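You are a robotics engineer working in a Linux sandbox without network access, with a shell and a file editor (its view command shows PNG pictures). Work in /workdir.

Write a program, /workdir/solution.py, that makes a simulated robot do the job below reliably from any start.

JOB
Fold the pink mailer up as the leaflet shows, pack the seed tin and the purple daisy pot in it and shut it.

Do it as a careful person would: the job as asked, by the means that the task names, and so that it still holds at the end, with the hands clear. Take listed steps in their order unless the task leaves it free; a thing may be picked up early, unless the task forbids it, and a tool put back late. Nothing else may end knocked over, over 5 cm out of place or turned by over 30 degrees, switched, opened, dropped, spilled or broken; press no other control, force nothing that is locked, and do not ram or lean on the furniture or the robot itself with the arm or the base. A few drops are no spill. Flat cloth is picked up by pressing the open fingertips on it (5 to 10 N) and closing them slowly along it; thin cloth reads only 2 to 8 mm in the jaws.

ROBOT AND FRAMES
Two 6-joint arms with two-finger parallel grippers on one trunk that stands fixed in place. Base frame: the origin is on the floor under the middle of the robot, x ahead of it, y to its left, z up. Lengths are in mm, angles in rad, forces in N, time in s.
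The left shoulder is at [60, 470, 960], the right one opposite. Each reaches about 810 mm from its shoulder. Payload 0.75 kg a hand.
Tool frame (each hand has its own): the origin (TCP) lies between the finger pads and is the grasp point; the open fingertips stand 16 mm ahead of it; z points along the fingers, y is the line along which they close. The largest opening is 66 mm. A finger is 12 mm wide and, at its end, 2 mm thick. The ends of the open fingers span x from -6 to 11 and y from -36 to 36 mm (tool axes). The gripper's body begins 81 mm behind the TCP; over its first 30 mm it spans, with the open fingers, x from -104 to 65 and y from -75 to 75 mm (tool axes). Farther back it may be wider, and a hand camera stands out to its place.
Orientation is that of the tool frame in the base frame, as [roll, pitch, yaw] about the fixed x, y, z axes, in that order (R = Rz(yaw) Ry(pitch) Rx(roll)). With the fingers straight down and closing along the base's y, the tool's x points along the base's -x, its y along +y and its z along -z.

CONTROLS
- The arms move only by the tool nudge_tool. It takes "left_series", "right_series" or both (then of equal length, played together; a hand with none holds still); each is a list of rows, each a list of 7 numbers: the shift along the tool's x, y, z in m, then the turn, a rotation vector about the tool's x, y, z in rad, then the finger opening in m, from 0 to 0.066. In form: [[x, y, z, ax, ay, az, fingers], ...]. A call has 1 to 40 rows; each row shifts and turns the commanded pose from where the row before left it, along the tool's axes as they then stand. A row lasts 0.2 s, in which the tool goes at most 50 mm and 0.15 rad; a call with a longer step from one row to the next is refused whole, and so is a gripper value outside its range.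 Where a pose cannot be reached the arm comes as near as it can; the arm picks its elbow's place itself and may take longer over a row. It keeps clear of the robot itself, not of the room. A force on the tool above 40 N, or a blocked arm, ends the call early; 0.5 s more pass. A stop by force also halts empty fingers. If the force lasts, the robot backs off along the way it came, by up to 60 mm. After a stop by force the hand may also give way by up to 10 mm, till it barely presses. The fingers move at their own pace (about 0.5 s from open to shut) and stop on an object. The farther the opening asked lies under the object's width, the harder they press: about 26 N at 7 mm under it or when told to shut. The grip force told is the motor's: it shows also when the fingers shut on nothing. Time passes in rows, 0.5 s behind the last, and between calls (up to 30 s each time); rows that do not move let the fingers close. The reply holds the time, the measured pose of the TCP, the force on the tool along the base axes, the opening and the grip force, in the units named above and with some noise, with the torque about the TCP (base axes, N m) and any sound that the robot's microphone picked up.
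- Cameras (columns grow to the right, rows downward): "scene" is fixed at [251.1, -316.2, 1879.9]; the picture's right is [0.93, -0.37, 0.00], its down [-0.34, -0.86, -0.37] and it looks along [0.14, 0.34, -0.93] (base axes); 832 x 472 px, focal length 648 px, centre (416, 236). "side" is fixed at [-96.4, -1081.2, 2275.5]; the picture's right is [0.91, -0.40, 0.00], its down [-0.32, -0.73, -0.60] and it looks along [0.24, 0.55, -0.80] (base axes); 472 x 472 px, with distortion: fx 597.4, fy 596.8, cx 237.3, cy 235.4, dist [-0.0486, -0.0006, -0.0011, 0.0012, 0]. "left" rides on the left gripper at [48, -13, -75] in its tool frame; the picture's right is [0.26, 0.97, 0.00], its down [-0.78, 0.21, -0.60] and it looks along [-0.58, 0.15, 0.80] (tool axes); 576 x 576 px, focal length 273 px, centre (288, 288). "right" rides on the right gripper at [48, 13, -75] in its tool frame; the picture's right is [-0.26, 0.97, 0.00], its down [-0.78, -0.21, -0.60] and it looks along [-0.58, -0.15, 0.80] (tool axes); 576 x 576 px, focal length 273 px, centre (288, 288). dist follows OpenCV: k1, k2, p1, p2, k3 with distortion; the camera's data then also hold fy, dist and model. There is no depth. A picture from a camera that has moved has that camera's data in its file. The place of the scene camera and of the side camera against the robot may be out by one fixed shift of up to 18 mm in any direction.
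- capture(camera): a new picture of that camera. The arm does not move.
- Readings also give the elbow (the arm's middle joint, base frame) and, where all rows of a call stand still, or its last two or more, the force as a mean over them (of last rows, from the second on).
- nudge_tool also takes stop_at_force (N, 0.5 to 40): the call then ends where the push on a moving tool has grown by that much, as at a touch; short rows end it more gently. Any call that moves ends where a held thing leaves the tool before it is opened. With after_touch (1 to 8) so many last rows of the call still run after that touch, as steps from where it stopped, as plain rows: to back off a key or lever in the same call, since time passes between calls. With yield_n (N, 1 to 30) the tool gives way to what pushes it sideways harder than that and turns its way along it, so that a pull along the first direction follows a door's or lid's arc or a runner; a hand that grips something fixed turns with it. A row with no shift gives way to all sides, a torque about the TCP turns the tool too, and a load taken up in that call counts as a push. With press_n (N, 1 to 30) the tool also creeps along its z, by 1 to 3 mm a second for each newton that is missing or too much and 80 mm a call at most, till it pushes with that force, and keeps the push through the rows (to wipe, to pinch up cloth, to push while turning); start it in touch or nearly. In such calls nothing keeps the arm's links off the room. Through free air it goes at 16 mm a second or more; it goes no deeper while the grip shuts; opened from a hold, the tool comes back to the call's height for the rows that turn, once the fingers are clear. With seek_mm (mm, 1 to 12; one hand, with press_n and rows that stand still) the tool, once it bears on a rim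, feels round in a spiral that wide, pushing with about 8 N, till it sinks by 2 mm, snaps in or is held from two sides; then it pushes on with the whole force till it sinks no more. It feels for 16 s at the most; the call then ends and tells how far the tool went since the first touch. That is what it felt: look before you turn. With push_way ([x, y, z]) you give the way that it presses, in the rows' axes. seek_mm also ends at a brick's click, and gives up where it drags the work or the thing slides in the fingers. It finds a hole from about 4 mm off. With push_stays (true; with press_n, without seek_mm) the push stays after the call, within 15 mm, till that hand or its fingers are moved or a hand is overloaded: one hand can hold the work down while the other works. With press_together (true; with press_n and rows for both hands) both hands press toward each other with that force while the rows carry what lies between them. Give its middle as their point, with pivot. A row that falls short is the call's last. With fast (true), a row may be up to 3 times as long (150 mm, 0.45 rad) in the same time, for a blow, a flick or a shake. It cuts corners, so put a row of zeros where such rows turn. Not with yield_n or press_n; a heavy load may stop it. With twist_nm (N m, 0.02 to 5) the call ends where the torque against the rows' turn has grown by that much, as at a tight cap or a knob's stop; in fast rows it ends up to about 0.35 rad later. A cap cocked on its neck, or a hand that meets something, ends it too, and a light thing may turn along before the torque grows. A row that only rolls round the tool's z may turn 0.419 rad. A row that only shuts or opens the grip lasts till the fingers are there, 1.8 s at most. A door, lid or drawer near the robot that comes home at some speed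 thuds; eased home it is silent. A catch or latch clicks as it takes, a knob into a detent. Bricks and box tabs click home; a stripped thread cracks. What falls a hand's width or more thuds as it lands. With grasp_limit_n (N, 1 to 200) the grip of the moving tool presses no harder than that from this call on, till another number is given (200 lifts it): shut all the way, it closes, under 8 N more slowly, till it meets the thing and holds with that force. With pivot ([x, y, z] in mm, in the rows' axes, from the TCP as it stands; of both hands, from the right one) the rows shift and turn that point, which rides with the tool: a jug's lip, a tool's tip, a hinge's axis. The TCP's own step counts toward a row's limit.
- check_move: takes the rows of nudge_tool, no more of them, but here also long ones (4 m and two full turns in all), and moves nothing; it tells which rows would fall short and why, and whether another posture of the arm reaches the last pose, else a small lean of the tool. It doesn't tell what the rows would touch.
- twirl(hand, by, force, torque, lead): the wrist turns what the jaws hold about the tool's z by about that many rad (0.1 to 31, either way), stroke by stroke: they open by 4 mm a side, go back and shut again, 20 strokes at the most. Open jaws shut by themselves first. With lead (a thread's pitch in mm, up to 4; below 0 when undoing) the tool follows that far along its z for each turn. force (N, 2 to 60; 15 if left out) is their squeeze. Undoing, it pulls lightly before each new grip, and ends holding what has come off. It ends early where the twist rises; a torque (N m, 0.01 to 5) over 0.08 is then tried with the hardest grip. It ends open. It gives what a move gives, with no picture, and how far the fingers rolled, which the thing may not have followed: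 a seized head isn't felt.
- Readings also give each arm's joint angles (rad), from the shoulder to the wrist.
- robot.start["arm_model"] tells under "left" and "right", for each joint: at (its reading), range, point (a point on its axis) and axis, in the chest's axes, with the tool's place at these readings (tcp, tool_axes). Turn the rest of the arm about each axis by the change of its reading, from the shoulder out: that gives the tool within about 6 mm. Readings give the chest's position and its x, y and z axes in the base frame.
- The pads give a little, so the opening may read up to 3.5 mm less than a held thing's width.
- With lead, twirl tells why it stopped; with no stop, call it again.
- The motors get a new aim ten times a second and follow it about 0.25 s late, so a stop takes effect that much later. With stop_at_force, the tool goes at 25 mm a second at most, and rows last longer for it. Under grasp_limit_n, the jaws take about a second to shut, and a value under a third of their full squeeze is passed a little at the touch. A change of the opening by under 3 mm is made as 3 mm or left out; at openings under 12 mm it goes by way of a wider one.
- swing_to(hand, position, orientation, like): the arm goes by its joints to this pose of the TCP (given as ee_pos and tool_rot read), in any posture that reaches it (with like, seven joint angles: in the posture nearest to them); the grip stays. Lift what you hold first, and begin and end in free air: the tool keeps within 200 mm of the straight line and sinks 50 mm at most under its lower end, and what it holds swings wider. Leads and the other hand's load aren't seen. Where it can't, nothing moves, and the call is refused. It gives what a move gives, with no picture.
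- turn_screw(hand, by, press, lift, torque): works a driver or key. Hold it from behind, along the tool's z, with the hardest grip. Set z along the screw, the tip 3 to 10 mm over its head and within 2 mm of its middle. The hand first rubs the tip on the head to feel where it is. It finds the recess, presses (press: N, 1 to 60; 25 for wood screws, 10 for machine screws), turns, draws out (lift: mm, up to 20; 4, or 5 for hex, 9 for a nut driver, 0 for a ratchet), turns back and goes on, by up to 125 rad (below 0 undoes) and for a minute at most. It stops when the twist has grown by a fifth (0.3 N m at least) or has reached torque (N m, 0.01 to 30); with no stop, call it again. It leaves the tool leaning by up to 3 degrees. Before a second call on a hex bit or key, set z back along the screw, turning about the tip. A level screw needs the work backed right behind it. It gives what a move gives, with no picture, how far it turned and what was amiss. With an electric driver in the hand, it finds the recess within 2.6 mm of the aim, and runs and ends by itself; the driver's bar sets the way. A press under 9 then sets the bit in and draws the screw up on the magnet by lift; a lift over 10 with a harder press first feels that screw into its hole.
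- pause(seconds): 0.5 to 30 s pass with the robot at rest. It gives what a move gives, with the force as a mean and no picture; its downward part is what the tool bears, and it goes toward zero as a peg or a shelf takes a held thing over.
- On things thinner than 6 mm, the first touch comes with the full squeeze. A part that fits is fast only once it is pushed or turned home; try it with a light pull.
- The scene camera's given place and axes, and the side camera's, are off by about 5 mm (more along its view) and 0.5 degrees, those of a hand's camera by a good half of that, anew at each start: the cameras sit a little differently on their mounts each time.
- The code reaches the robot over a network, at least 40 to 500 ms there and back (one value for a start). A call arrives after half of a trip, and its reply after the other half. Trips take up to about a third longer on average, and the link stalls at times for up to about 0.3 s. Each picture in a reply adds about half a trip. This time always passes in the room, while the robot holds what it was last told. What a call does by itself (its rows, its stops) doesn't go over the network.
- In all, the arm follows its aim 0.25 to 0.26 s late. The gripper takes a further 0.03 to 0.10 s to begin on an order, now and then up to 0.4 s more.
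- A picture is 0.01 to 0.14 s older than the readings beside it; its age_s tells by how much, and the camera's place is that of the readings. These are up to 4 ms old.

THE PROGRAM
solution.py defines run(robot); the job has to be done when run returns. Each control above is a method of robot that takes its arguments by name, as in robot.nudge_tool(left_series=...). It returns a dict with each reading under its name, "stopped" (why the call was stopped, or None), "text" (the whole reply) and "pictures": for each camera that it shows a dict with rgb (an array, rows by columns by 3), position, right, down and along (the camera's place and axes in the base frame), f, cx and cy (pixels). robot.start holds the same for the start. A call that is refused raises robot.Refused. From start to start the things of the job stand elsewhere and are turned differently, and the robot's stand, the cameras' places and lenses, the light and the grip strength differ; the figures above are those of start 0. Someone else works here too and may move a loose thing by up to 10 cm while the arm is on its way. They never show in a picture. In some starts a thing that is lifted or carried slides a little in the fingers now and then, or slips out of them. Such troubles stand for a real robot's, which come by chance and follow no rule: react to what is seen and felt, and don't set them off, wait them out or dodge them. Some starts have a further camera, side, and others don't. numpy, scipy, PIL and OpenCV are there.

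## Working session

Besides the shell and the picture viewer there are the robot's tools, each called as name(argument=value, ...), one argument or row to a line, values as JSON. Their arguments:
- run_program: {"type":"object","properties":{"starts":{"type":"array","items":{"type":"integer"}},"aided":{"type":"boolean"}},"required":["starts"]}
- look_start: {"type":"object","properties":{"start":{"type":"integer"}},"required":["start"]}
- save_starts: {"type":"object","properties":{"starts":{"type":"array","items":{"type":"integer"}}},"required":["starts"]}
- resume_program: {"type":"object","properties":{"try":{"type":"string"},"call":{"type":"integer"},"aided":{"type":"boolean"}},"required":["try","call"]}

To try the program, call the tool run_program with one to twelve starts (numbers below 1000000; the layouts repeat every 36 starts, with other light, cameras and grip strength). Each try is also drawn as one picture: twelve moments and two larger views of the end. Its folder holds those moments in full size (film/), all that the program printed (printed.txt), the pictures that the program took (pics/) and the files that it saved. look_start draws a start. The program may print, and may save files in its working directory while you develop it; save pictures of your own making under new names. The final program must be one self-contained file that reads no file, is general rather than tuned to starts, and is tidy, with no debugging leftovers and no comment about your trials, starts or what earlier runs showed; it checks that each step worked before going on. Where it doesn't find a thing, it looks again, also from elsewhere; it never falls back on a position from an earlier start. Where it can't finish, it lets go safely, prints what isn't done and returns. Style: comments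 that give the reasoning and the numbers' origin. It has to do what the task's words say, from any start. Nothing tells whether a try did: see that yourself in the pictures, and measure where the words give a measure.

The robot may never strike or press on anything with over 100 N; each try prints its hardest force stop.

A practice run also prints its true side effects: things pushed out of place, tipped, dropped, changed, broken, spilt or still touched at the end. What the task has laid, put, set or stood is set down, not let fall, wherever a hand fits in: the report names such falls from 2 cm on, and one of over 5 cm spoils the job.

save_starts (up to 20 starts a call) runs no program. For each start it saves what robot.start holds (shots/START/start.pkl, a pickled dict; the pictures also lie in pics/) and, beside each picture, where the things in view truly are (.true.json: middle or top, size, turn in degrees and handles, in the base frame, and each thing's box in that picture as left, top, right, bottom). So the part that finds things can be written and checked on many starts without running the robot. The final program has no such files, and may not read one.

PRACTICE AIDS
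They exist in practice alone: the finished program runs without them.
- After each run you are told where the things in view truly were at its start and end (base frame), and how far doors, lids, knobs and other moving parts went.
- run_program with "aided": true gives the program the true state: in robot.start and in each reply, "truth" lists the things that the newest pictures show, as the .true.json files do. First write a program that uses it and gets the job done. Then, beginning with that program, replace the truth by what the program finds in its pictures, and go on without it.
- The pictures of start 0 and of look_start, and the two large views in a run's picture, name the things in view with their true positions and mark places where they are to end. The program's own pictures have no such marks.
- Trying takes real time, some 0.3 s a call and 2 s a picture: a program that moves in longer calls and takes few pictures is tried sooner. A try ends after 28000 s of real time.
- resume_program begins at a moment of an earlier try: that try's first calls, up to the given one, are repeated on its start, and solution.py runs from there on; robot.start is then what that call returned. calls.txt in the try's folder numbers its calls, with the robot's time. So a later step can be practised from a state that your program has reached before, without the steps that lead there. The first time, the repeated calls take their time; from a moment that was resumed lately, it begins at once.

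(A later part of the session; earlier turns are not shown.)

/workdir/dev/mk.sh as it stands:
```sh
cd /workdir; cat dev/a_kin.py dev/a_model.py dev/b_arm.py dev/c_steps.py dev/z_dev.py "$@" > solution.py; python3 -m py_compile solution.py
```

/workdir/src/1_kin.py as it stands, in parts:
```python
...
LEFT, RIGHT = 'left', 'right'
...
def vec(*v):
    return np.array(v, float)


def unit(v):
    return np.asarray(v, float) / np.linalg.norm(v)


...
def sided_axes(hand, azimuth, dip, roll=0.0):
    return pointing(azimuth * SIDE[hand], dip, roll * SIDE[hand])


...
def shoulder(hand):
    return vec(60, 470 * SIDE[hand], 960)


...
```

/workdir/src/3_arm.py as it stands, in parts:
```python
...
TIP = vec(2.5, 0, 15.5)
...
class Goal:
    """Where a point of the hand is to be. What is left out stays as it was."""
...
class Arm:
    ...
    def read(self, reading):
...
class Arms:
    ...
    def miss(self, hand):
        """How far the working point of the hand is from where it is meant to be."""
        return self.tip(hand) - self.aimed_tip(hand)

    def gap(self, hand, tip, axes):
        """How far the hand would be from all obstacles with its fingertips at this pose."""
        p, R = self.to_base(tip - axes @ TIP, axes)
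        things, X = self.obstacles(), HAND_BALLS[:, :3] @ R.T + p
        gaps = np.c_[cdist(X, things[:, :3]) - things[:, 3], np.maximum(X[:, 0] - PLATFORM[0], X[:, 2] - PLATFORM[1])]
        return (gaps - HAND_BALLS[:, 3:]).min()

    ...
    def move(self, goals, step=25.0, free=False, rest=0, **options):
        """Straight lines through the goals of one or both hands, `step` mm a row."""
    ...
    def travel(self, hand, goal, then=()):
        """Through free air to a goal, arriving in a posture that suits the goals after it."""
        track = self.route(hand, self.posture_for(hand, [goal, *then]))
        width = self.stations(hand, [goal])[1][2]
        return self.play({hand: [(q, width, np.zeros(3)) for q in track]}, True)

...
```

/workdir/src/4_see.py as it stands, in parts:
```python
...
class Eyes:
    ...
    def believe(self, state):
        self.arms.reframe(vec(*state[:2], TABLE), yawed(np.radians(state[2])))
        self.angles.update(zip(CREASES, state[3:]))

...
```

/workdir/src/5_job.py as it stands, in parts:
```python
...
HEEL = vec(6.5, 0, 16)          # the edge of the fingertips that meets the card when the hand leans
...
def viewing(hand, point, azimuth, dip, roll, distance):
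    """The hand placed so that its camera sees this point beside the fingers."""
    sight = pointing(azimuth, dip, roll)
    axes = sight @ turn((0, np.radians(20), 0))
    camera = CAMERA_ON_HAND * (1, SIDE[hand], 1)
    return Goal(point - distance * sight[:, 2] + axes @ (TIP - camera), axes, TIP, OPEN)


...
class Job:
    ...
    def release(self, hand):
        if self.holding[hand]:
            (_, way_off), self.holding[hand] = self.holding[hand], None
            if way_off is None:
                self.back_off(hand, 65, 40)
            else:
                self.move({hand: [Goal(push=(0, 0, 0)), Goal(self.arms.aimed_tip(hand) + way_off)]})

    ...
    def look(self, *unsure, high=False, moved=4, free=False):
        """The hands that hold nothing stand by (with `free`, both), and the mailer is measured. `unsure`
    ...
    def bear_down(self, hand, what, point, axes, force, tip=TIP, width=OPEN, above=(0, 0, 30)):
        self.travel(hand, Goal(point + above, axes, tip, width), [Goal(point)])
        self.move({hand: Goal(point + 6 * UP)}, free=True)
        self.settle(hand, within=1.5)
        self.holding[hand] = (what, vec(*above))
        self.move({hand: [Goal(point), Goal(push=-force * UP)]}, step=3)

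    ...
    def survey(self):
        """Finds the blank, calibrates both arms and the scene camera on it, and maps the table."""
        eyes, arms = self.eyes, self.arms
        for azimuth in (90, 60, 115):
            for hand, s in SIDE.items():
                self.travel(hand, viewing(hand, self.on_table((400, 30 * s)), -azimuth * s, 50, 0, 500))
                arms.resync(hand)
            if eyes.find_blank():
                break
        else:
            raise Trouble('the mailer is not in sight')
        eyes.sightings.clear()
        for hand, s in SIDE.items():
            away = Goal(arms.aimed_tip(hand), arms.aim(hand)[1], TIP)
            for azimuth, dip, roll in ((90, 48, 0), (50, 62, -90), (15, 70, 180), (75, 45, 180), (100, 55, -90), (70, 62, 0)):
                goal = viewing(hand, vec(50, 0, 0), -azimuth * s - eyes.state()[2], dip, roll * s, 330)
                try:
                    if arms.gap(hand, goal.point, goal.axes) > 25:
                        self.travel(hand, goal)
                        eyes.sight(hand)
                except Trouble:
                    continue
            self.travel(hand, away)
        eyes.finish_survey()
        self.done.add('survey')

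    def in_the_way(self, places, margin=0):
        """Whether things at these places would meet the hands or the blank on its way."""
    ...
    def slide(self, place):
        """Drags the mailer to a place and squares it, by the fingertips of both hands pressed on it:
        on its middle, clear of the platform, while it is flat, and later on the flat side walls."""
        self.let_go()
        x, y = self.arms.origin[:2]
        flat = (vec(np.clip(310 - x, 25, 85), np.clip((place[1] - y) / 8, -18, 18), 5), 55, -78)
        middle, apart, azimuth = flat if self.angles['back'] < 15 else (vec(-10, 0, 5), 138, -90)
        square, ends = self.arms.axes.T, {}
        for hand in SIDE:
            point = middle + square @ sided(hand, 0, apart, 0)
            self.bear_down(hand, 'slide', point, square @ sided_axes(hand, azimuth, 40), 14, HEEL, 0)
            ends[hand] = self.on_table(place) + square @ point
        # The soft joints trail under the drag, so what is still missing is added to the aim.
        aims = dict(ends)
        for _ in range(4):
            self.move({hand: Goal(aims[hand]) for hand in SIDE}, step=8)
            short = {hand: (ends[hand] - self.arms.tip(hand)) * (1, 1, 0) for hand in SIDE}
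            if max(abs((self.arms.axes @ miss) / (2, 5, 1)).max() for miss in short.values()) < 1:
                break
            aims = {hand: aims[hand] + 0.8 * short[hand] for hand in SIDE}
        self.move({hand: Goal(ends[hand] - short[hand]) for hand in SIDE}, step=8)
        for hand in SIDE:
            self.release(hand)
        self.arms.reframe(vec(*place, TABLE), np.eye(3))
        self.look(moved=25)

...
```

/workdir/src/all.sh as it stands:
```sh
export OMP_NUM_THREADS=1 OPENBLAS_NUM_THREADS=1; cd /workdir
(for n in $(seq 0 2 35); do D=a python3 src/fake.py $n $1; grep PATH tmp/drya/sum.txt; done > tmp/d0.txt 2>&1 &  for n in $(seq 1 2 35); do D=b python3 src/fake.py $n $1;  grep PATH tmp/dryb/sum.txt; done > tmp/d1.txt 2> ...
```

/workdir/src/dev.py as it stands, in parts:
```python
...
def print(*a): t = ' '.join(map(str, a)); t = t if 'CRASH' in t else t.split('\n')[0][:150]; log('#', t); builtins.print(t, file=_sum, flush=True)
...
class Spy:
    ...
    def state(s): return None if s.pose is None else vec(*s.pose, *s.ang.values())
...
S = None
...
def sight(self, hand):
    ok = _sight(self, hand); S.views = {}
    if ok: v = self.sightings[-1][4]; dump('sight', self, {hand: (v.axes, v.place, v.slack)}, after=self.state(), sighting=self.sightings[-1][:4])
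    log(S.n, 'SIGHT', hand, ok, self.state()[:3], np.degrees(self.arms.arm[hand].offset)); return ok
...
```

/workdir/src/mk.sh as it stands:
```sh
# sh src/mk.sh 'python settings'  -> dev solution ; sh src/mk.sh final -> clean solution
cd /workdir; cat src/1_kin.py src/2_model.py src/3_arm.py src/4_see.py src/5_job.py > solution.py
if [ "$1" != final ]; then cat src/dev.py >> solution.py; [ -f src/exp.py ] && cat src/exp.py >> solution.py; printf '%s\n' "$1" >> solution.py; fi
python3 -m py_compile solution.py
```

```bash
cd /workdir; cat > src/exp.py <<'EOF'
def _plan(self):
    yield 'move the purple daisy pot aside', lambda: True, None
    def test():
        self.eyes.look([], (), 4)
        for hand, az, dip, roll, width, tip in ((LEFT,-78,40,0,66,HEEL),(LEFT,-78,55,0,0,HEEL),(LEFT,-78,70,0,0,TIP),(LEFT,-90,68,180,0,TIP),(LEFT,-90,68,180,40,TIP),(LEFT,-90,50,180,0,TIP),(LEFT,-90,38,180,0,TIP),(LEFT,-80,70,90,0,TIP),(LEFT,-80,50,90,0,TIP)):
            try:
                p = vec(30, 30, 5); self.eyes.believe(S.state())
                self.bear_down(hand, 'slide', p, sided_axes(hand, az, dip, roll), 16, tip, width)
                b0 = S.state()[:3]
                self.move({hand: Goal(p + (35, 0, 0))}, step=8); b1 = S.state()[:3]; f1 = self.arms.arm[hand].force.copy(); e1 = self.arms.miss(hand)
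                self.move({hand: Goal(p + (-18, 0, 0))}, step=8); b2 = S.state()[:3]; f2 = self.arms.arm[hand].force.copy()
                self.move({hand: Goal(self.arms.tip(hand))}, step=8)
                print(az, dip, roll, width, b1 - b0, b2 - b1, f1, f2, e1)
                self.release(hand)
            except Trouble as t: print(az, dip, roll, t)
        self.done.add('x')
    yield 'test', lambda: 'x' in self.done, test
Job.plan = _plan
EOF
sh src/mk.sh "RESUME='066_start12/c90'; SAVE=False"
```

```text
(no output)
```

resume_program(
  try="066_start12",
  call=90,
  aided=true,
)

```text
start 12: the program ran to its end; ended at 273 s after 69 calls; force stops 1, the hardest at 43 N; side effects: none; picture: runs/067_start12/film.png
truly, at the start (base frame, mm): pink mailer middle [301.0, 15.0, 741.0], turned -87.0 degrees; seed tin middle [578.0, -105.0, 749.0], turned -116.0 degrees; pink mailer inside top [305.0, 15.0, 743.0], turned -87.0 degrees; purple daisy pot middle [452.0, -187.0, 758.0], turned -37.0 degrees; pink mailer right inner wall middle [312.0, -172.0, 741.0], turned to 0.0 degrees (shut 90.0, open 0.0); pink mailer right wall top middle [309.0, -137.0, 741.0], turned to 0.0 degrees (shut 90.0, open 0.0); pink mailer right back ear middle [392.0, -84.0, 741.0], turned to 0.0 degrees (shut 90.0, open 0.0); pink mailer left outer wall middle [294.0, 131.0, 741.0], turned to -0.0 degrees (shut 90.0, open 0.0); pink mailer left front ear middle [210.0, 114.0, 741.0], turned to -0.0 degrees (shut 90.0, open 0.0); pink mailer left wall top middle [292.0, 167.0, 741.0], turned to 0.0 degrees (shut 90.0, open 0.0); pink mailer right outer wall middle [307.0, -101.0, 741.0], turned to -0.0 degrees (shut 90.0, open 0.0); pink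 mailer right lid wing middle [477.0, -71.0, 741.0], turned to 0.0 degrees (shut 90.0, open 0.0); pink mailer front wall middle [215.0, 10.0, 741.0], turned to -0.0 degrees (shut 90.0, open 0.0); pink mailer left back ear middle [379.0, 124.0, 741.0], turned to 0.0 degrees (shut 90.0, open 0.0); pink mailer left inner wall middle [290.0, 202.0, 741.0], turned to 0.0 degrees (shut 90.0, open 0.0); pink mailer back wall middle [387.0, 20.0, 741.0], turned to -0.0 degrees (shut 90.0, open 0.0)
truly, at the end (base frame, mm): pink mailer middle [270.0, 36.0, 742.0], turned -83.0 degrees; seed tin middle [557.0, -257.0, 749.0], turned -116.0 degrees; pink mailer inside top [274.0, 37.0, 743.0], turned -83.0 degrees; purple daisy pot middle [651.0, -256.0, 758.0], turned -44.0 degrees; pink mailer back wall middle [356.0, 47.0, 742.0], turned to -0.0 degrees (shut 90.0, open 0.0); pink mailer left outer wall middle [256.0, 152.0, 742.0], turned to 0.0 degrees (shut 90.0, open 0.0); pink mailer left back ear middle [342.0, 150.0, 742.0], turned to 0.0 degrees (shut 90.0, open 0.0); pink mailer front wall middle [184.0, 26.0, 742.0], turned to 0.0 degrees (shut 90.0, open 0.0); pink mailer left wall top middle [251.0, 187.0, 742.0], turned to -0.5 degrees (shut 90.0, open 0.0); pink mailer left front ear middle [173.0, 129.0, 742.0], turned to 0.0 degrees (shut 90.0, open 0.0); pink mailer right back ear middle [367.0, -56.0, 742.0], turned to 0.0 degrees (shut 90.0, open 0.0); pink mailer lid middle [440.0, 57.0, 742.0], turned to 0.0 degrees (shut 90.0, open 0.0); pink mailer right outer wall middle [284.0, -79.0, 742.0], turned to 0.0 degrees (shut 90.0, open 0.0); pink mailer left inner wall middle [247.0, 222.0, 742.0], turned to 0.5 degrees (shut 90.0, open 0.0); pink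 mailer left lid wing middle [428.0, 152.0, 742.0], turned to 0.0 degrees (shut 90.0, open 0.0); pink mailer right front ear middle [198.0, -77.0, 742.0], turned to 0.0 degrees (shut 90.0, open 0.0)
truly, parts that move: pink mailer right inner wall turns from 90 (shut) to 0 (open) degrees: 0 at the start, 0 to 0 on the way, 0 at the end; pink mailer right wall top turns from 90 (shut) to 0 (open) degrees: 0 at the start, 0 to 0 on the way, 0 at the end; pink mailer right back ear turns from 90 (shut) to 0 (open) degrees: 0 at the start, 0 to 0 on the way, 0 at the end; pink mailer left outer wall turns from 90 (shut) to 0 (open) degrees: -0 at the start, -0 to 0.1 on the way, 0 at the end; pink mailer left front ear turns from 90 (shut) to 0 (open) degrees: -0 at the start, -0 to -0 on the way, 0 at the end; pink mailer left wall top turns from 90 (shut) to 0 (open) degrees: 0 at the start, -0.5 to 0 on the way, -0.5 at the end; pink mailer right outer wall turns from 90 (shut) to 0 (open) degrees: -0 at the start, -0 to 0.1 on the way, 0 at the end; pink mailer right lid wing turns from 90 (shut) to 0 (open) degrees: 0 at the start, 0 to 0 on the way, 0 at the end
```

```bash
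cd /workdir; cat runs/067_start12/sum.txt; cat runs/067_start12/out.txt | cut -c1-140 | head -80
```

```text
-78 40 0 66 [0. 0. 0.] [0. 0. 0.] [-2.8  2.1 17.7] [ 2.1 -3.3  8.4] [ 0.9  2.7 -1.4]
-78 55 0 0 [12.  -5.8 -0.6] [-17.   11.    1.3] [-10.9   6.   19.2] [ 5.2 -1.1  4.2] [-21.4  -6.4  -2.3]
-78 70 0 0 [13.  -5.8 -0.8] [-17.4  10.8   1.1] [-10.9   7.8  23.1] [ 7.2 -3.6  6.6] [-22.9  -6.4  -0.8]
-90 68 180 0 [11.2 -4.6 -1.1] [-16.6   8.4   1.2] [-12.3   6.8  24.6] [ 6.3 -4.1  4.4] [-24.3  -4.9  -1.6]
-90 68 180 40 [13.  -5.4 -0.6] [-18.6   7.    2.3] [-11.4   6.   20.4] [ 6.9 -2.9  4.3] [-18.9  -4.5  -1.3]
-90 50 180 0 [13.8 -6.4 -1.2] [-16.   11.2   1.4] [-9.9  3.3 17.3] [ 6.4 -1.3  5.3] [-20.4  -8.1   0.1]
   >> 146 stopped in row 3 (left hand): the force on the tool passed its limit at 43 N (the readings are from after the stop); the commanded pose is n
-90 38 180 a move ended early: stopped in row 3 (left hand): the force on the tool passed its limit at 43 N (the readings are from after the stop); th
-80 70 90 0 [16.4 -2.  -1.5] [-18.8   1.2   1.9] [-7.2  4.1 13.9] [ 3.8 -3.9 -0.9] [-17.3  -3.6  -2.6]
   >> 159 left hand out of reach, approached as far as the arm can: row 1 (row 1: the arm would meet the robot's body; short by 11.0 mm and 0.0 rad)
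-80 50 90 a move ended early: time: 273.2
c159 test [270  36   7]
ALL DONE
-- test
93 LOOK [300.7  15.    3.1] 
94 bear_down.travel |l [32 32 35] e[2 2 0] F[-2 3 4]
95 test.bear_down |l [31 30 9] e[1 0 -2] F[-2 3 4]
97 test.bear_down |l [30 30 3] e[0 0 -2] F[-2 2 18]
98 test |l [66 33 4] e[1 3 -1] F[-3 2 18]
99 test |l [11 33 4] e[-1 3 -1] F[2 -3 8]
100 test |l [11 35 3] e[0 2 0] F[1 -2 12]
# -78 40 0 66 [0. 0. 0.] [0. 0. 0.] [-2.8  2.1 17.7] [ 2.1 -3.3  8.4] [ 0.9  2.7 -1.4]
101 test.release |l [12 32 35] e[1 0 1] F[2 -4 -5]
102 bear_down.travel |l [30 30 36] e[0 0 1] F[-1 4 2]
103 test.bear_down |l [32 31 11] e[2 1 0] F[-2 5 3]
105 test.bear_down |l [31 30 3] e[1 0 -2] F[0 3 13]
106 test |l [44 24 3] e[-21 -6 -2] F[-11 7 19] box(12,-6,-1,t0)
107 test |l [24 39 3] e[12 9 -2] F[5 -1 4] box(-5,5,1,t0)
108 test |l [21 39 3] e[-2 1 0] F[1 -1 15] box(-6,6,0,t0)
# -78 55 0 0 [12.  -5.8 -0.6] [-17.   11.    1.3] [-10.9   6.   19.2] [ 5.2 -1.1  4.2] [-21.4  -6.4  -2.3]
109 test.release |l [23 39 34] e[0 0 1] F[3 -4 -5] box(-6,6,0,t0)
110 bear_down.travel |l [28 30 35] e[-2 0 0] F[-3 6 1]
111 test.bear_down |l [29 29 10] e[-1 -1 -1] F[1 -1 2]
112 test.bear_down |l [28 31 4] e[-2 1 -1] F[1 -1 15]
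113 test |l [42 24 4] e[-23 -6 -1] F[-10 8 23] box(13,-7,-1,t0)
114 test |l [21 39 4] e[9 9 -1] F[7 -4 7] box(-4,5,0,t0)
115 test |l [19 40 4] e[-2 2 0] F[3 -6 5] box(-6,6,0,t0)
# -78 70 0 0 [13.  -5.8 -0.8] [-17.4  10.8   1.1] [-10.9   7.8  23.1] [ 7.2 -3.6  6.6] [-22.9  -6.4  -0.8]
116 test.release |l [21 38 35] e[0 -1 1] F[0 0 -5] box(-6,6,0,t0)
117 bear_down.travel |l [30 28 35] e[0 -2 0] F[1 0 2]
118 test.bear_down |l [30 28 15] e[0 -2 4] F[0 -1 2]
120 test.bear_down |l [29 31 4] e[-1 1 -1] F[-2 2 18]
121 test |l [41 25 3] e[-24 -5 -2] F[-12 8 25] box(11,-5,-1,t0)
122 test |l [20 38 4] e[8 8 -1] F[6 -5 4] box(-5,4,0,t0)
123 test |l [18 39 4] e[-2 1 0] F[2 -6 4] box(-7,4,0,t0)
# -90 68 180 0 [11.2 -4.6 -1.1] [-16.6   8.4   1.2] [-12.3   6.8  24.6] [ 6.3 -4.1  4.4] [-24.3  -4.9  -1.6]
124 test.release |l [20 40 34] e[0 2 0] F[0 -1 -4] box(-7,6,-0,t0)
125 bear_down.travel |l [29 33 32] e[-1 3 -3] F[-3 4 2] w40.0
126 test.bear_down |l [30 31 11] e[0 1 0] F[0 2 2] w40.0
127 test.bear_down |l [30 31 4] e[0 1 -1] F[-3 3 16] w40.0
128 test |l [46 25 4] e[-19 -5 -1] F[-11 7 20] w38.8 box(13,-6,-1,t0)
129 test |l [20 39 4] e[8 9 -1] F[7 -3 4] w40.0 box(-5,2,2,t0)
130 test |l [17 40 4] e[-3 1 0] F[3 -6 4] w40.0 box(-7,2,2,t0)
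# -90 68 180 40 [13.  -5.4 -0.6] [-18.6   7.    2.3] [-11.4   6.   20.4] [ 6.9 -2.9  4.3] [-18.9  -4.5  -1.3]
131 test.release |l [19 39 33] e[-1 1 -1] F[0 -1 -5] w40.0 box(-7,3,2,t0)
132 bear_down.travel |l [29 30 36] e[-1 0 1] F[1 -1 2]
133 test.bear_down |l [30 33 10] e[0 3 -1] F[-2 2 4]
136 test.bear_down |l [31 30 5] e[1 0 0] F[-3 7 20]
137 test |l [45 22 5] e[-20 -8 0] F[-10 4 17] box(13,-8,-1,t0)
138 test |l [26 38 5] e[14 8 0] F[6 -2 5] box(-2,5,0,t0)
139 test |l [25 38 5] e[-1 1 0] F[-4 5 17] box(-3,5,0,t0)
# -90 50 180 0 [13.8 -6.4 -1.2] [-16.   11.2   1.4] [-9.9  3.3 17.3] [ 6.4 -1.3  5.3] [-20.4  -8.1   0.1]
140 test.release |l [26 35 37] e[-1 -2 1] F[2 -6 -5] box(-2,4,0,t0)
141 bear_down.travel |l [29 29 36] e[-1 -1 1] F[1 -1 2]
142 test.bear_down |l [34 28 19] e[4 -2 8] F[-7 11 31] box(2,-2,0,t0)
#    >> 146 stopped in row 3 (left hand): the force on the tool passed its limit at 43 N (the readings are from after the stop); the command
146 test.bear_down |l [36 28 21] e[0 0 0] F[-1 0 5] box(3,-3,1,t0)
# -90 38 180 a move ended early: stopped in row 3 (left hand): the force on the tool passed its limit at 43 N (the readings are from after t
148 bear_down.travel |l [32 27 40] e[2 -3 5] F[-3 5 1]
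149 test.bear_down |l [31 28 15] e[1 -2 4] F[1 -2 2]
153 test.bear_down |l [30 31 3] e[0 1 -2] F[1 1 8]
154 test |l [48 26 2] e[-17 -4 -3] F[-7 5 14] box(16,-4,-2,t0)
155 test |l [14 37 3] e[2 7 -2] F[3 -4 -1] box(-2,-1,0,t0)
156 test |l [12 40 3] e[-2 3 0] F[3 -6 -1] box(-4,2,1,t0)
# -80 70 90 0 [16.4 -2.  -1.5] [-18.8   1.2   1.9] [-7.2  4.1 13.9] [ 3.8 -3.9 -0.9] [-17.3  -3.6  -2.6]
157 test.release |l [16 32 41] e[2 -5 8] F[0 0 -5] box(-4,2,0,t0)
158 bear_down.travel |l [32 24 40] e[2 -6 5] F[-1 4 2]
#    >> 159 left hand out of reach, approached as far as the arm can: row 1 (row 1: the arm would meet the robot's body; short by 11.0 mm an
159 test.bear_down |l [32 25 26] e[0 0 0] F[-2 4 3]
# -80 50 90 a move ended early: time: 273.2
# c159 test [270  36   7]
# ALL DONE
```

```bash
cd /workdir; rm src/exp.py; cat runs/066_start33/sum.txt; grep -n "SIGHT" runs/066_start33/out.txt | head -14; python3 - <<'EOF'
import pickle,numpy as np
P=pickle.load(open('tmp/poses.pkl','rb'))
for n in range(36): print(n,np.round(P[n][0]),round(np.degrees(P[n][1])),end=' | ')
EOF
for n in 33 7 12; do python3 src/fake.py $n >/dev/null; grep -c "sight right" tmp/dry/out.txt; done
```

```text
trying again to find the mailer: the hands had too few good views of the blank
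trying again to find the mailer: the hands had too few good views of the blank
trying again to find the mailer: the hands had too few good views of the blank
trying again to find the mailer: the hands had too few good views of the blank
NOT DONE find the mailer
5:7 SIGHT left True [407.1 203.4   2.3] [-0.1 -0.  -0.  -1.5 -1.   0.4]
7:9 SIGHT left True [403.2 206.    0.9] [-0.2 -0.  -0.2 -1.3 -0.6 -0.9]
9:11 SIGHT left True [404.6 204.5   1.6] [ 0.1 -0.1  0.1 -1.3 -1.3 -0.2]
11:13 SIGHT left True [405.4 204.6   1.8] [ 0.  -0.1  0.  -1.2 -1.3 -0. ]
13:15 SIGHT left True [404.5 205.3   1.8] [ 0.  -0.1  0.2 -1.3 -1.3 -0.1]
15:17 SIGHT left True [404.8 205.    1.9] [ 0.  -0.1  0.1 -1.2 -1.3 -0. ]
18:20 SIGHT right True [401.6 201.1   1.2] [-0.9  0.3  0.1  0.5 -0.2 -3.7]
20:22 SIGHT right True [401.  200.4   1. ] [-0.8  0.3 -0.1  0.2  0.1 -3.1]
27:33 SIGHT left True [407.5 203.1   2.3] [-0.1 -0.  -0.  -1.4 -1.1  0.4]
29:35 SIGHT left True [403.7 205.7   1.1] [-0.2  0.  -0.2 -1.3 -0.7 -0.8]
31:37 SIGHT left True [405.2 204.2   1.6] [ 0.1 -0.   0.  -1.2 -1.3 -0.2]
33:39 SIGHT left True [405.7 204.4   1.8] [ 0.   0.  -0.  -1.2 -1.3 -0. ]
35:41 SIGHT left True [404.6 205.3   1.8] [ 0.  -0.1  0.2 -1.3 -1.3 -0.1]
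37:43 SIGHT left True [404.9 205.    1.9] [ 0.  -0.1  0.1 -1.2 -1.3 -0. ]
0 [319. 202.] -8 | 1 [346. 153.] -11 | 2 [312.  73.] 7 | 3 [367. 128.] 19 | 4 [324. 155.] -7 | 5 [344.  59.] 16 | 6 [246.  59.] 4 | 7 [384.  85.] 22 | 8 [358. 133.] 0 | 9 [346. 169.] 35 | 10 [316.  40.] 24 | 11 [384. 121.] 3 | 12 [301.  15.] 3 | 13 [345. 136.] -24 | 14 [328.  94.] -36 | 15 [274. -14.] -17 | 16 [243.  57.] -12 | 17 [406. 121.] 27 | 18 [236.   3.] -8 | 19 [347. 144.] 33 | 20 [261.  68.] -11 | 21 [344.  71.] 1 | 22 [328.  54.] 16 | 23 [269. 153.] -22 | 24 [331.  73.] -5 | 25 [316. 165.] 3 | 26 [300.  93.] 17 | 27 [385. 114.] 31 | 28 [283. -14.] 11 | 29 [345. 100.] -22 | 30 [304. 130.] 1 | 31 [300. 106.] -2 | 32 [311. 166.] 5 | 33 [398. 203.] 2 | 34 [284.  84.] -31 | 35 [336. 113.] 29 | 0
0
0
```

```bash
cd /workdir; python3 - <<'EOF'
import re
p='src/5_job.py'; s=open(p).read()
old=s[s.index("            for azimuth, dip, roll in ((90, 48, 0)"):s.index("            self.travel(hand, away)")]
new='''            for azimuth, dip, roll in ((90, 48, 0), (50, 62, -90), (15, 70, 180), (75, 45, 180), (100, 55, -90), (70, 62, 0)):
                # Where the blank lies far from this arm, the hand looks at it from nearer its shoulder.
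                for nearer in (0, 80, 160):
                    point = vec(50, 0, 0) + nearer * arms.axes.T @ unit((shoulder(hand) - arms.origin) * (1, 1, 0))
                    goal = viewing(hand, point, -azimuth * s - eyes.state()[2], dip, roll * s, 330)
                    try:
                        if arms.gap(hand, goal.point, goal.axes) > 25:
                            self.travel(hand, goal)
                            eyes.sight(hand)
                            break
                    except Trouble:
                        continue
'''
s=s.replace(old,new)
s=s.replace("flat = (vec(np.clip(310 - x, 25, 85), np.clip((place[1] - y) / 8, -18, 18), 5), 55, -78)","flat = (vec(np.clip(310 - x, 25, 85), np.clip((place[1] - y) / 8, -14, 14), 5), 60, -78)")
s=s.replace("square @ sided_axes(hand, azimuth, 40), 14, HEEL, 0)","square @ sided_axes(hand, azimuth, 55), 14, HEEL, 0)")
open(p,'w').write(s)
EOF
sh src/mk.sh 'CHUNK=0'; sh src/all.sh p; for n in 33 0 9 17; do python3 src/fake.py $n >/dev/null; grep -c "sight right" tmp/dry/out.txt;  grep -c "sight left" tmp/dry/out.txt; done
```

```text
Still running in the background as job /tmp/bash_jobs.1000/d84d9471633d (pid 11683).
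```

```bash
cat /tmp/bash_jobs.1000/d84d9471633d/stdout | sed 's/dry [0-9]* //' | cut -c1-150
```

```text
0 884 ['ALL DONE'] [ 556. -160.] [ 640. -160.] 84
PATH 44 {'l.d405-r.d405': -56, 'l.tip+1-r.tip+1': -8, 'l.tip+1-r.fing+1': -9, 'l.tip+1-r.tip-1': -1, 'l.fing+1-r.tip+1': -9, 'l.fing+1-r.fing+1': -19,
PATH 65 {'l.fing+1-table': 1}
PATH 92 {'r.rail-platform': 6}
2 876 ['ALL DONE'] [ 552. -256.] [ 644. -252.] 92
PATH 44 {'l.d405-r.d405': -16}
PATH 65 {'l.fing+1-table': 1}
PATH 92 {'r.rail-platform': 6}
4 876 ['ALL DONE'] [ 556. -196.] [ 644. -196.] 88
PATH 44 {'l.d405-r.d405': -49, 'l.tip+1-r.tip+1': -2, 'l.tip+1-r.fing+1': 1, 'l.tip+1-r.tip-1': 6, 'l.fing+1-r.tip+1': 0, 'l.fing+1-r.tip-1': 5, 'l.ti
PATH 65 {'l.fing+1-table': 1}
PATH 92 {'r.rail-platform': 6}
6 871 ['ALL DONE'] [ 556. -260.] [ 644. -280.] 90
PATH 41 {'l.d405-r.d405': 4}
PATH 62 {'l.fing+1-table': 1}
PATH 89 {'r.rail-platform': 6}
8 877 ['ALL DONE'] [ 552. -220.] [ 644. -216.] 92
PATH 44 {'l.d405-r.d405': -25}
PATH 65 {'l.fing+1-table': 1}
PATH 92 {'r.rail-platform': 6}
10 869 ['ALL DONE'] [ 556. -184.] [ 644. -184.] 88
PATH 43 {'l.d405-r.d405': -3}
PATH 64 {'l.fing+1-table': 1}
PATH 91 {'r.rail-platform': 6}
12 871 ['ALL DONE'] [ 556. -260.] [ 644. -276.] 89
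PATH 43 {'l.d405-r.d405': 4}
PATH 64 {'l.fing+1-table': 1}
PATH 91 {'r.rail-platform': 6}
14 871 ['ALL DONE'] [ 552. -248.] [ 644. -252.] 92
PATH 43 {'l.d405-r.d405': -17}
PATH 64 {'l.fing+1-table': 1}
PATH 91 {'r.rail-platform': 6}
16 872 ['ALL DONE'] [ 556. -260.] [ 644. -280.] 90
PATH 28 {'r.d405-platform': -16}
PATH 29 {'r.d405-platform': -16}
PATH 30 {'r.d405-platform': 7}
PATH 62 {'l.fing+1-table': 1}
PATH 89 {'r.rail-platform': 6}
18 872 [, 'ALL DONE'] [ 556. -260.] [ 644. -308.] 100
PATH 28 {'r.d405-platform': -22}
PATH 29 {'r.d405-platform': -22}
PATH 30 {'r.d405-platform': 7}
PATH 41 {'l.d405-r.d405': 7}
PATH 62 {'l.fing+1-table': 1}
PATH 89 {'r.rail-platform': 6}
20 869 ['ALL DONE'] [ 556. -260.] [ 644. -276.] 89
PATH 41 {'l.d405-r.d405': -2}
PATH 62 {'l.fing+1-table': 1}
PATH 89 {'r.rail-platform': 6}
22 871 ['ALL DONE'] [ 556. -260.] [ 644. -280.] 90
PATH 30 {'r.d405-platform': 6}
PATH 31 {'r.d405-platform': 6}
PATH 43 {'l.d405-r.d405': -9}
PATH 64 {'l.fing+1-table': 1}
PATH 91 {'r.rail-platform': 6}
24 856 ['ALL DONE'] [ 602. -224.] [ 680. -248.] 82
PATH 34 {'l.d405-r.d405': -11}
PATH 55 {'l.fing+1-table': 1}
PATH 82 {'r.rail-platform': 6}
26 883 ['ALL DONE'] [ 556. -180.] [ 648. -184.] 92
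PATH 44 {'l.d405-r.d405': -25}
PATH 65 {'l.fing+1-table': 1}
PATH 92 {'r.rail-platform': 6}
28 852 ['ALL DONE'] [ 548. -232.] [ 577. -155.] 82
PATH 34 {'l.d405-r.d405': -12}
PATH 55 {'l.fing+1-table': 1}
PATH 82 {'r.rail-platform': 6}
30 876 ['ALL DONE'] [ 556. -208.] [ 644. -216.] 88
PATH 44 {'l.d405-r.d405': -48}
PATH 65 {'l.fing+1-table': 1}
PATH 92 {'r.rail-platform': 6}
32 878 [, 'ALL DONE'] [ 572. -172.] [ 656. -188.] 86
PATH 44 {'l.d405-r.d405': -56, 'l.tip+1-r.tip+1': 4, 'l.tip+1-r.fing+1': 4, 'l.tip+1-r.tip-1': -1, 'l.tip+1-r.fing-1': -2, 'l.tip-1-r.tip+1': -3, 'l.t
PATH 65 {'l.fing+1-table': 1}
PATH 92 {'r.rail-platform': 6}
34 852 ['ALL DONE'] [ 556. -256.] [ 553. -164.] 92
PATH 32 {'l.d405-r.d405': -22}
PATH 53 {'l.fing+1-table': 1}
PATH 80 {'r.rail-platform': 6}
1 861 ['ALL DONE'] [ 590. -151.] [ 644. -228.] 94
PATH 35 {'l.d405-r.d405': -31}
PATH 56 {'l.fing+1-table': 1}
PATH 83 {'r.rail-platform': 6}
3 877 [, 'ALL DONE'] [ 556. -164.] [ 644. -164.] 88
PATH 44 {'l.d405-r.d405': -32}
PATH 65 {'l.fing+1-table': 1}
PATH 92 {'r.rail-platform': 6}
5 863 ['ALL DONE'] [ 561. -218.] [ 644. -280.] 104
PATH 35 {'l.d405-r.d405': -12}
PATH 56 {'l.fing+1-table': 1}
PATH 83 {'r.rail-platform': 6}
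7 862 ['ALL DONE'] [ 556. -260.] [ 637. -179.] 115
PATH 35 {'l.d405-r.d405': -17}
PATH 56 {'l.fing+1-table': 1}
PATH 83 {'r.rail-platform': 6}
9 879 ['ALL DONE'] [ 552. -228.] [ 644. -228.] 92
PATH 44 {'l.d405-r.d405': -63, 'l.tip+1-r.tip+1': -2, 'l.tip+1-r.fing+1': -2, 'l.tip+1-r.tip-1': -8, 'l.tip+1-r.fing-1': -8, 'l.fing+1-r.tip+1': -5, '
PATH 65 {'l.fing+1-table': 1}
PATH 92 {'r.rail-platform': 6}
11 878 ['ALL DONE'] [ 552. -220.] [ 644. -212.] 92
PATH 44 {'l.d405-r.d405': -16}
PATH 65 {'l.fing+1-table': 1}
PATH 92 {'r.rail-platform': 6}
13 880 ['ALL DONE'] [ 556. -144.] [ 636. -148.] 80
PATH 44 {'l.d405-r.d405': -24}
PATH 65 {'l.fing+1-table': 1}
PATH 92 {'r.rail-platform': 6}
15 869 ['ALL DONE'] [ 556. -256.] [ 612. -188.] 88
PATH 41 {'l.d405-r.d405': -10}
PATH 62 {'l.fing+1-table': 1}
PATH 89 {'r.rail-platform': 6}
17 872 ['ALL DONE'] [ 556. -260.] [ 644. -260.] 88
PATH 43 {'l.d405-r.d405': -20}
PATH 64 {'l.fing+1-table': 1}
PATH 91 {'r.rail-platform': 6}
19 879 ['ALL DONE'] [ 556. -108.] [ 644. -188.] 119
PATH 44 {'l.d405-r.d405': -61, 'l.tip+1-r.tip+1': -5, 'l.tip+1-r.fing+1': -5, 'l.tip+1-r.tip-1': -6, 'l.tip+1-r.fing-1': -9, 'l.fing+1-r.tip+1': -8, '
PATH 65 {'l.fing+1-table': 1}
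PATH 92 {'r.rail-platform': 6}
21 862 ['ALL DONE'] [ 556. -192.] [ 611. -109.] 100
PATH 35 {'l.d405-r.d405': -16}
PATH 56 {'l.fing+1-table': 1}
PATH 83 {'r.rail-platform': 6}
23 869 ['ALL DONE'] [ 556. -204.] [ 644. -204.] 88
PATH 41 {'l.d405-r.d405': -34, 'l.fing-1-r.fing-1': 6}
PATH 62 {'l.fing+1-table': 1}
PATH 89 {'r.rail-platform': 6}
25 882 [, 'ALL DONE'] [ 556. -164.] [ 644. -164.] 88
PATH 44 {'l.d405-r.d405': -62, 'l.tip+1-r.tip+1': -2, 'l.tip+1-r.fing+1': -2, 'l.tip+1-r.tip-1': -7, 'l.tip-1-r.tip+1': -10, 'l.tip-1-r.fing+1': -9, '
PATH 65 {'l.fing+1-table': 1}
PATH 92 {'r.rail-platform': 6}
27 859 [, 'ALL DONE'] [ 552. -256.] [ 583. -173.] 89
PATH 22 {'r.d405-platform': 7}
PATH 23 {'r.d405-platform': 7}
PATH 35 {'l.d405-r.d405': -28}
PATH 56 {'l.fing+1-table': 1}
PATH 83 {'r.rail-platform': 6}
29 879 ['ALL DONE'] [ 560. -244.] [ 652. -252.] 92
PATH 31 {'r.d405-platform': -12}
PATH 32 {'r.d405-platform': -12}
PATH 44 {'l.d405-r.d405': -15}
PATH 65 {'l.fing+1-table': 1}
PATH 92 {'r.rail-platform': 6}
31 877 ['ALL DONE'] [ 556. -260.] [ 644. -272.] 89
PATH 31 {'r.d405-platform': -20}
PATH 32 {'r.d405-platform': -20}
PATH 33 {'r.d405-platform': 7}
PATH 44 {'l.d405-r.d405': -39}
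PATH 65 {'l.fing+1-table': 1}
PATH 92 {'r.rail-platform': 6}
33 140 ['trying again to draw the blank into reach: the right arm cannot reach [422.8 126.  791.8]', 'trying again to draw the blank into reach: the r
35 879 ['ALL DONE'] [ 556. -260.] [ 644. -276.] 89
PATH 44 {'l.d405-r.d405': -55, 'l.tip+1-r.tip+1': 6, 'l.tip+1-r.tip-1': 4, 'l.tip-1-r.tip+1': 4, 'l.tip-1-r.tip-1': 4}
PATH 65 {'l.fing+1-table': 1}
PATH 92 {'r.rail-platform': 6}
6
6
6
6
6
6
6
6
```

```bash
cd /workdir; python3 - <<'EOF'
p='src/5_job.py'; s=open(p).read()
s=s.replace("flat = (vec(np.clip(310 - x, 25, 85), np.clip((place[1] - y) / 8, -14, 14), 5), 60, -78)","flat = (vec(np.clip(310 - x, 0, 85), np.clip((place[1] - y) / 4, -40, 40), 5), 60, -78)")
open(p,'w').write(s)
EOF
sh src/mk.sh 'CHUNK=0'; cat dev/viz.py | head -70; python3 src/fake.py 33; python3 src/fake.py 18; grep -n -A12 "move the" tmp/dry/out.txt | head -50; python3 - <<'EOF'
import json,glob
for n in range(36):
    T={t['name']:t for f in glob.glob(f'/workdir/shots/{n}/pics/*.true.json') for t in json.load(open(f))['things']}
    print(n,[[round(x) for x in T[k]['centre'][:2]] if k in T else None for k in ('seed tin','purple daisy pot')],end='; ')
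EOF
```

```text
"""viz.py trace.pkl out.png idx...   draws states and lists contacts"""
import sys, pickle
exec(open('/workdir/dev/a_kin.py').read()); rv=turn
exec(open('/workdir/dev/a_model.py').read())
from scipy.spatial import ConvexHull
def boxpts(x,y,z): return np.array([[a,b,c] for a in x for b in y for c in z],float)
def hand_parts(h,w):
    P={}
    for s in(1,-1):
        st=[(16,-1.5,6.5,2),(0,-7,11,8.5),(-20,-17,18,18.5),(-50,-30,29,29),(-70,-30,29,29)]
        pts=np.array([[x,s*(w/2+y),z] for z,x0,x1,t in st for x in(x0,x1) for y in(0,t)],float)
        P['tip%+d'%s]=pts[:8]; P['fing%+d'%s]=pts[4:]
    P['rail']=boxpts((-22,22),(-76,76),(-95,-70)); P['body']=boxpts((-32,32),(-42,42),(-210,-95))
    P['cam']=boxpts((22,58),(-13*SIDE[h]-11,-13*SIDE[h]+11),(-95,-70)); P['d405']=boxpts((-125,-32),(-23,23),(-130,-88))
    return P
def panel_pts(step=3):
    S={}
    for n,(_,_,_,poly) in PANELS.items():
        a=np.array(poly,'f4'); g=np.mgrid[a[:,0].min():a[:,0].max():step,a[:,1].min():a[:,1].max():step].reshape(2,-1).T
        g=[p for p in g if cv2.pointPolygonTest(a,(float(p[0]),float(p[1])),False)>=0]
        for p,q in zip(a,np.roll(a,-1,0)): g+=list(np.linspace(p,q,int(np.linalg.norm(q-p)/1.5)+2))
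        S[n]=np.c_[np.array(g),np.zeros(len(g))]
    return S
PP=panel_pts()
def placed(st):
    Rb,tb=np.eye(3),vec(0,0,0)
    if st.get('box'):
        ax,o=st['frame']; Rb=ax.T@yawed(np.radians(st['box'][1])); tb=ax.T@(st['box'][0]-o); tb[2]=0
    return {n:(Rb@Q,Rb@t+tb) for n,(Q,t) in panel_poses(st['ang']).items()}
def contacts(st,within=3):
    out=[]; poses=placed(st); H={}
    for h,(p,R,w) in st['hands'].items():
        for k,pts in hand_parts(h,w).items():
            X=pts@R.T+p; eq=ConvexHull(X).equations; H[h,k]=(X,eq)
            if X[:,2].min()<within and not k.startswith('tip'): out.append(f'{h[0]}.{k}-table {X[:,2].min():.0f}')
            ax,o=st['frame']; B=X@ax.T+o; d=np.maximum(B[:,0]-160,B[:,2]-830).min()
            if d<40: out.append(f'{h[0]}.{k}-platform {d-(25 if B[np.maximum(B[:,0]-160,B[:,2]-830).argmin(),2]<825 else 5):.0f}')
            for n,(Q,t) in poses.items():
                Y=PP[n]@Q.T+t; d=(Y@eq[:,:3].T+eq[:,3]).max(1); i=d.argmin()
                if d[i]-1.4<within: out.append(f'{h[0]}.{k}-{n} {d[i]-1.4:.0f}')
    for (h,k),(X,eq) in H.items():
        for (h2,k2),(X2,eq2) in H.items():
            if h=='left' and h2=='right':
                d=max((X2@eq[:,:3].T+eq[:,3]).min(0).max(),(X@eq2[:,:3].T+eq2[:,3]).min(0).max())
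                if d<15: out.append(f'l.{k}-r.{k2} {d:.0f}')
    return out
def draw(st,az,el,size=330,scale=.75,centre=(0,0,80)):
    V=pointing(az,el); V=np.column_stack([-V[:,1],V[:,0],V[:,2]]); im=np.full((size,size,3),255,np.uint8); Z=np.full((size,size),1e9); yy,xx=np.mgrid[:size,:size]
    def face(X,col,edge=True):
        Y=(X-centre)@V*scale; Y[:,:2]+=size/2; n=np.cross(Y[1]-Y[0],Y[2]-Y[0]); n/=np.linalg.norm(n)+1e-9
        m=np.zeros((size,size),np.uint8); P=np.round(Y[:,:2]*8).astype('i4'); cv2.fillPoly(m,[P],1,shift=3)
        if edge: cv2.polylines(m,[P],True,2,shift=3)
        i=np.nonzero(m); d=np.clip(Y[0,2]-((xx[i]-Y[0,0])*n[0]+(yy[i]-Y[0,1])*n[1])/(n[2] if abs(n[2])>1e-3 else 1e-3),Y[:,2].min(),Y[:,2].max())
        k=d<Z[i]; i=(i[0][k],i[1][k]); Z[i]=d[k]; im[i]=np.where((m[i]==2)[:,None],60,np.array(col)*(.55+.45*abs(n@unit((.3,.5,.8)))))
    for n,(Q,t) in placed(st).items(): face(np.c_[PANELS[n][3],np.zeros(len(PANELS[n][3]))]@Q.T+t,(120,200,255) if 'ear' in n else (200,180,255))
    for h,(p,R,w) in st['hands'].items():
        for k,pts in hand_parts(h,w).items():
            X=pts@R.T+p
            for s in ConvexHull(X).simplices: face(X[s],(230,150,90) if h=='left' else (110,200,110),False)
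    cv2.putText(im,f"{st.get('n','')} {st['tag']}",(2,12),0,.45,(0,0,0),1); return im
if __name__=='__main__':
    T=pickle.load(open(sys.argv[1],'rb')); a=sys.argv[2:]
    idx=[i for i,s in enumerate(T) if not a or str(s['n']) in a]
    for i in idx: print(T[i]['n'],T[i]['tag'],*contacts(T[i]),sep='; ')
    if a: cv2.imwrite('/workdir/tmp/a.png',np.vstack([np.hstack([draw(T[i],*v) for i in idx]) for v in((0,10),(-90,10),(0,89))]))
33 dry 318 868 ['ALL DONE'] [ 549. -132.] [ 648. -176.] 108
18 dry 322 872 ['JUMP left 0 [ 1.   0.9  0.3 -0.   2.   1. ] [1.  0.7 0.6 0.  1.9 0.9]', 'ALL DONE'] [ 556. -260.] [ 644. -308.] 100
34:-- move the purple daisy pot aside
35-16 THING purple daisy pot [ 469. -247.] [469.0, -247.0, 758.0]
36-17 travel.play2 |r [266 -214 92] e[0 0 0] F[0 -1 0]
37-17 THING purple daisy pot [ 469. -247.] [469.0, -247.0, 758.0]
38-18 pick.play2 |r [266 -214 44] e[0 0 0] F[0 -1 0]
39-19 pick.play2 |r [266 -214 21] e[0 0 0] F[0 -1 0]
40-20 pick.play2 |r [266 -214 21] e[0 0 0] F[0 -1 0] w40.0
41-21 park.play2 |r [448 -249 39] e[0 0 0] F[0 -1 0] w40.0
42-22 set_down.play2 |r [448 -249 28] e[0 0 0] F[0 -1 0] w40.0
43-23 set_down.play2 |r [448 -249 17] e[0 0 0] F[0 -1 0] w40.0
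44-24 set_down.play2 |r [448 -249 17] e[0 0 0] F[0 -1 0] w48.0
45-25 set_down.play2 |r [448 -249 86] e[0 0 0] F[0 -1 0] w48.0
46-25 THING purple daisy pot [ 644. -308.] [469.0, -247.0, 758.0]
47:# c25 move the purple daisy pot aside [236   3  -8]
48:-- move the seed tin aside
49-25 THING seed tin [ 274. -280.] [274.0, -280.0, 749.0]
50-26 travel.play2 |r [78 -275 60] e[0 0 0] F[0 -1 0]
51-26 THING seed tin [ 274. -280.] [274.0, -280.0, 749.0]
52-27 pick.play2 |r [78 -275 26] e[0 0 0] F[0 -1 0]
53-28 pick.play2 |r [78 -275 7] e[0 0 0] F[0 -1 0]
54-29 pick.play2 |r [78 -275 7] e[0 0 0] F[0 -1 0] w49.0
55-30 park.play2 |r [354 -214 25] e[0 0 0] F[0 -1 0] w49.0
56-31 set_down.play2 |r [354 -214 14] e[0 0 0] F[0 -1 0] w49.0
57-32 set_down.play2 |r [354 -214 3] e[0 0 0] F[0 -1 0] w49.0
58-33 set_down.play2 |r [354 -214 3] e[0 0 0] F[0 -1 0] w57.0
59-34 set_down.play2 |r [354 -214 72] e[0 0 0] F[0 -1 0] w57.0
60-34 THING seed tin [ 556. -260.] [274.0, -280.0, 749.0]
61:# c34 move the seed tin aside [236   3  -8]
62--- draw the blank into reach
63-35 travel.play2 |l [65 66 35] e[0 0 0] F[-1 0 0]
64-36 bear_down.play2 |l [65 66 11] e[0 0 0] F[-1 0 0]
65-37 bear_down.play2 |l [65 66 5] e[0 0 0] F[-1 0 0]
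66-38 travel.play2 |r [82 -53 35] e[0 0 0] F[0 -1 0]
67-39 bear_down.play2 |r [82 -53 11] e[0 0 0] F[0 -1 0]
68-40 bear_down.play2 |r [82 -53 5] e[0 0 0] F[0 -1 0]
69-41 slide.play2 |l [129 112 5] e[0 0 0] F[-1 0 0] |r [163 -3 5] e[0 0 0] F[0 -1 0]
70-42 slide.play2 |l [129 112 5] e[0 0 0] F[-1 0 0] |r [163 -3 5] e[0 0 0] F[0 -1 0]
71-43 release.play2 |l [129 112 35] e[0 0 0] F[-1 0 0]
72-44 release.play2 |r [163 -3 35] e[0 0 0] F[0 -1 0]
73-45 travel.play2 |l [13 206 188] e[0 0 0] F[-1 0 0]
0 [[332, -81], [492, 3]]; 1 [[590, -151], [440, -94]]; 2 [[339, -230], [468, -77]]; 3 [[412, -144], [489, -4]]; 4 [[366, -114], [537, -58]]; 5 [[561, -218], [379, -258]]; 6 [[400, -194], [528, -151]]; 7 [[313, -127], [637, -179]]; 8 [[311, -159], [557, -55]]; 9 [[329, -59], [543, -61]]; 10 [[510, -41], [582, -50]]; 11 [[320, -158], [604, -57]]; 12 [[578, -105], [452, -187]]; 13 [[327, -131], [422, -105]]; 14 [[320, -174], [490, -187]]; 15 [[485, -225], [383, -258]]; 16 [[280, -279], [309, -193]]; 17 [[353, -91], [446, -182]]; 18 [[274, -280], [469, -247]]; 19 [[525, -200], [540, -74]]; 20 [[403, -190], [408, -107]]; 21 [[460, -129], [611, -109]]; 22 [[302, -198], [403, -301]]; 23 [[335, -85], [467, -119]]; 24 [[602, -224], [503, -117]]; 25 [[494, -2], [359, -140]]; 26 [[495, -41], [446, -139]]; 27 [[303, -198], [583, -173]]; 28 [[502, -223], [577, -155]]; 29 [[284, -217], [400, -142]]; 30 [[327, -202], [461, -104]]; 31 [[276, -232], [466, -96]]; 32 [[603, -82], [406, -136]]; 33 [[549, -132], [509, -26]]; 34 [[307, -157], [553, -164]]; 35 [[444, -239], [321, -238]]; 
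```

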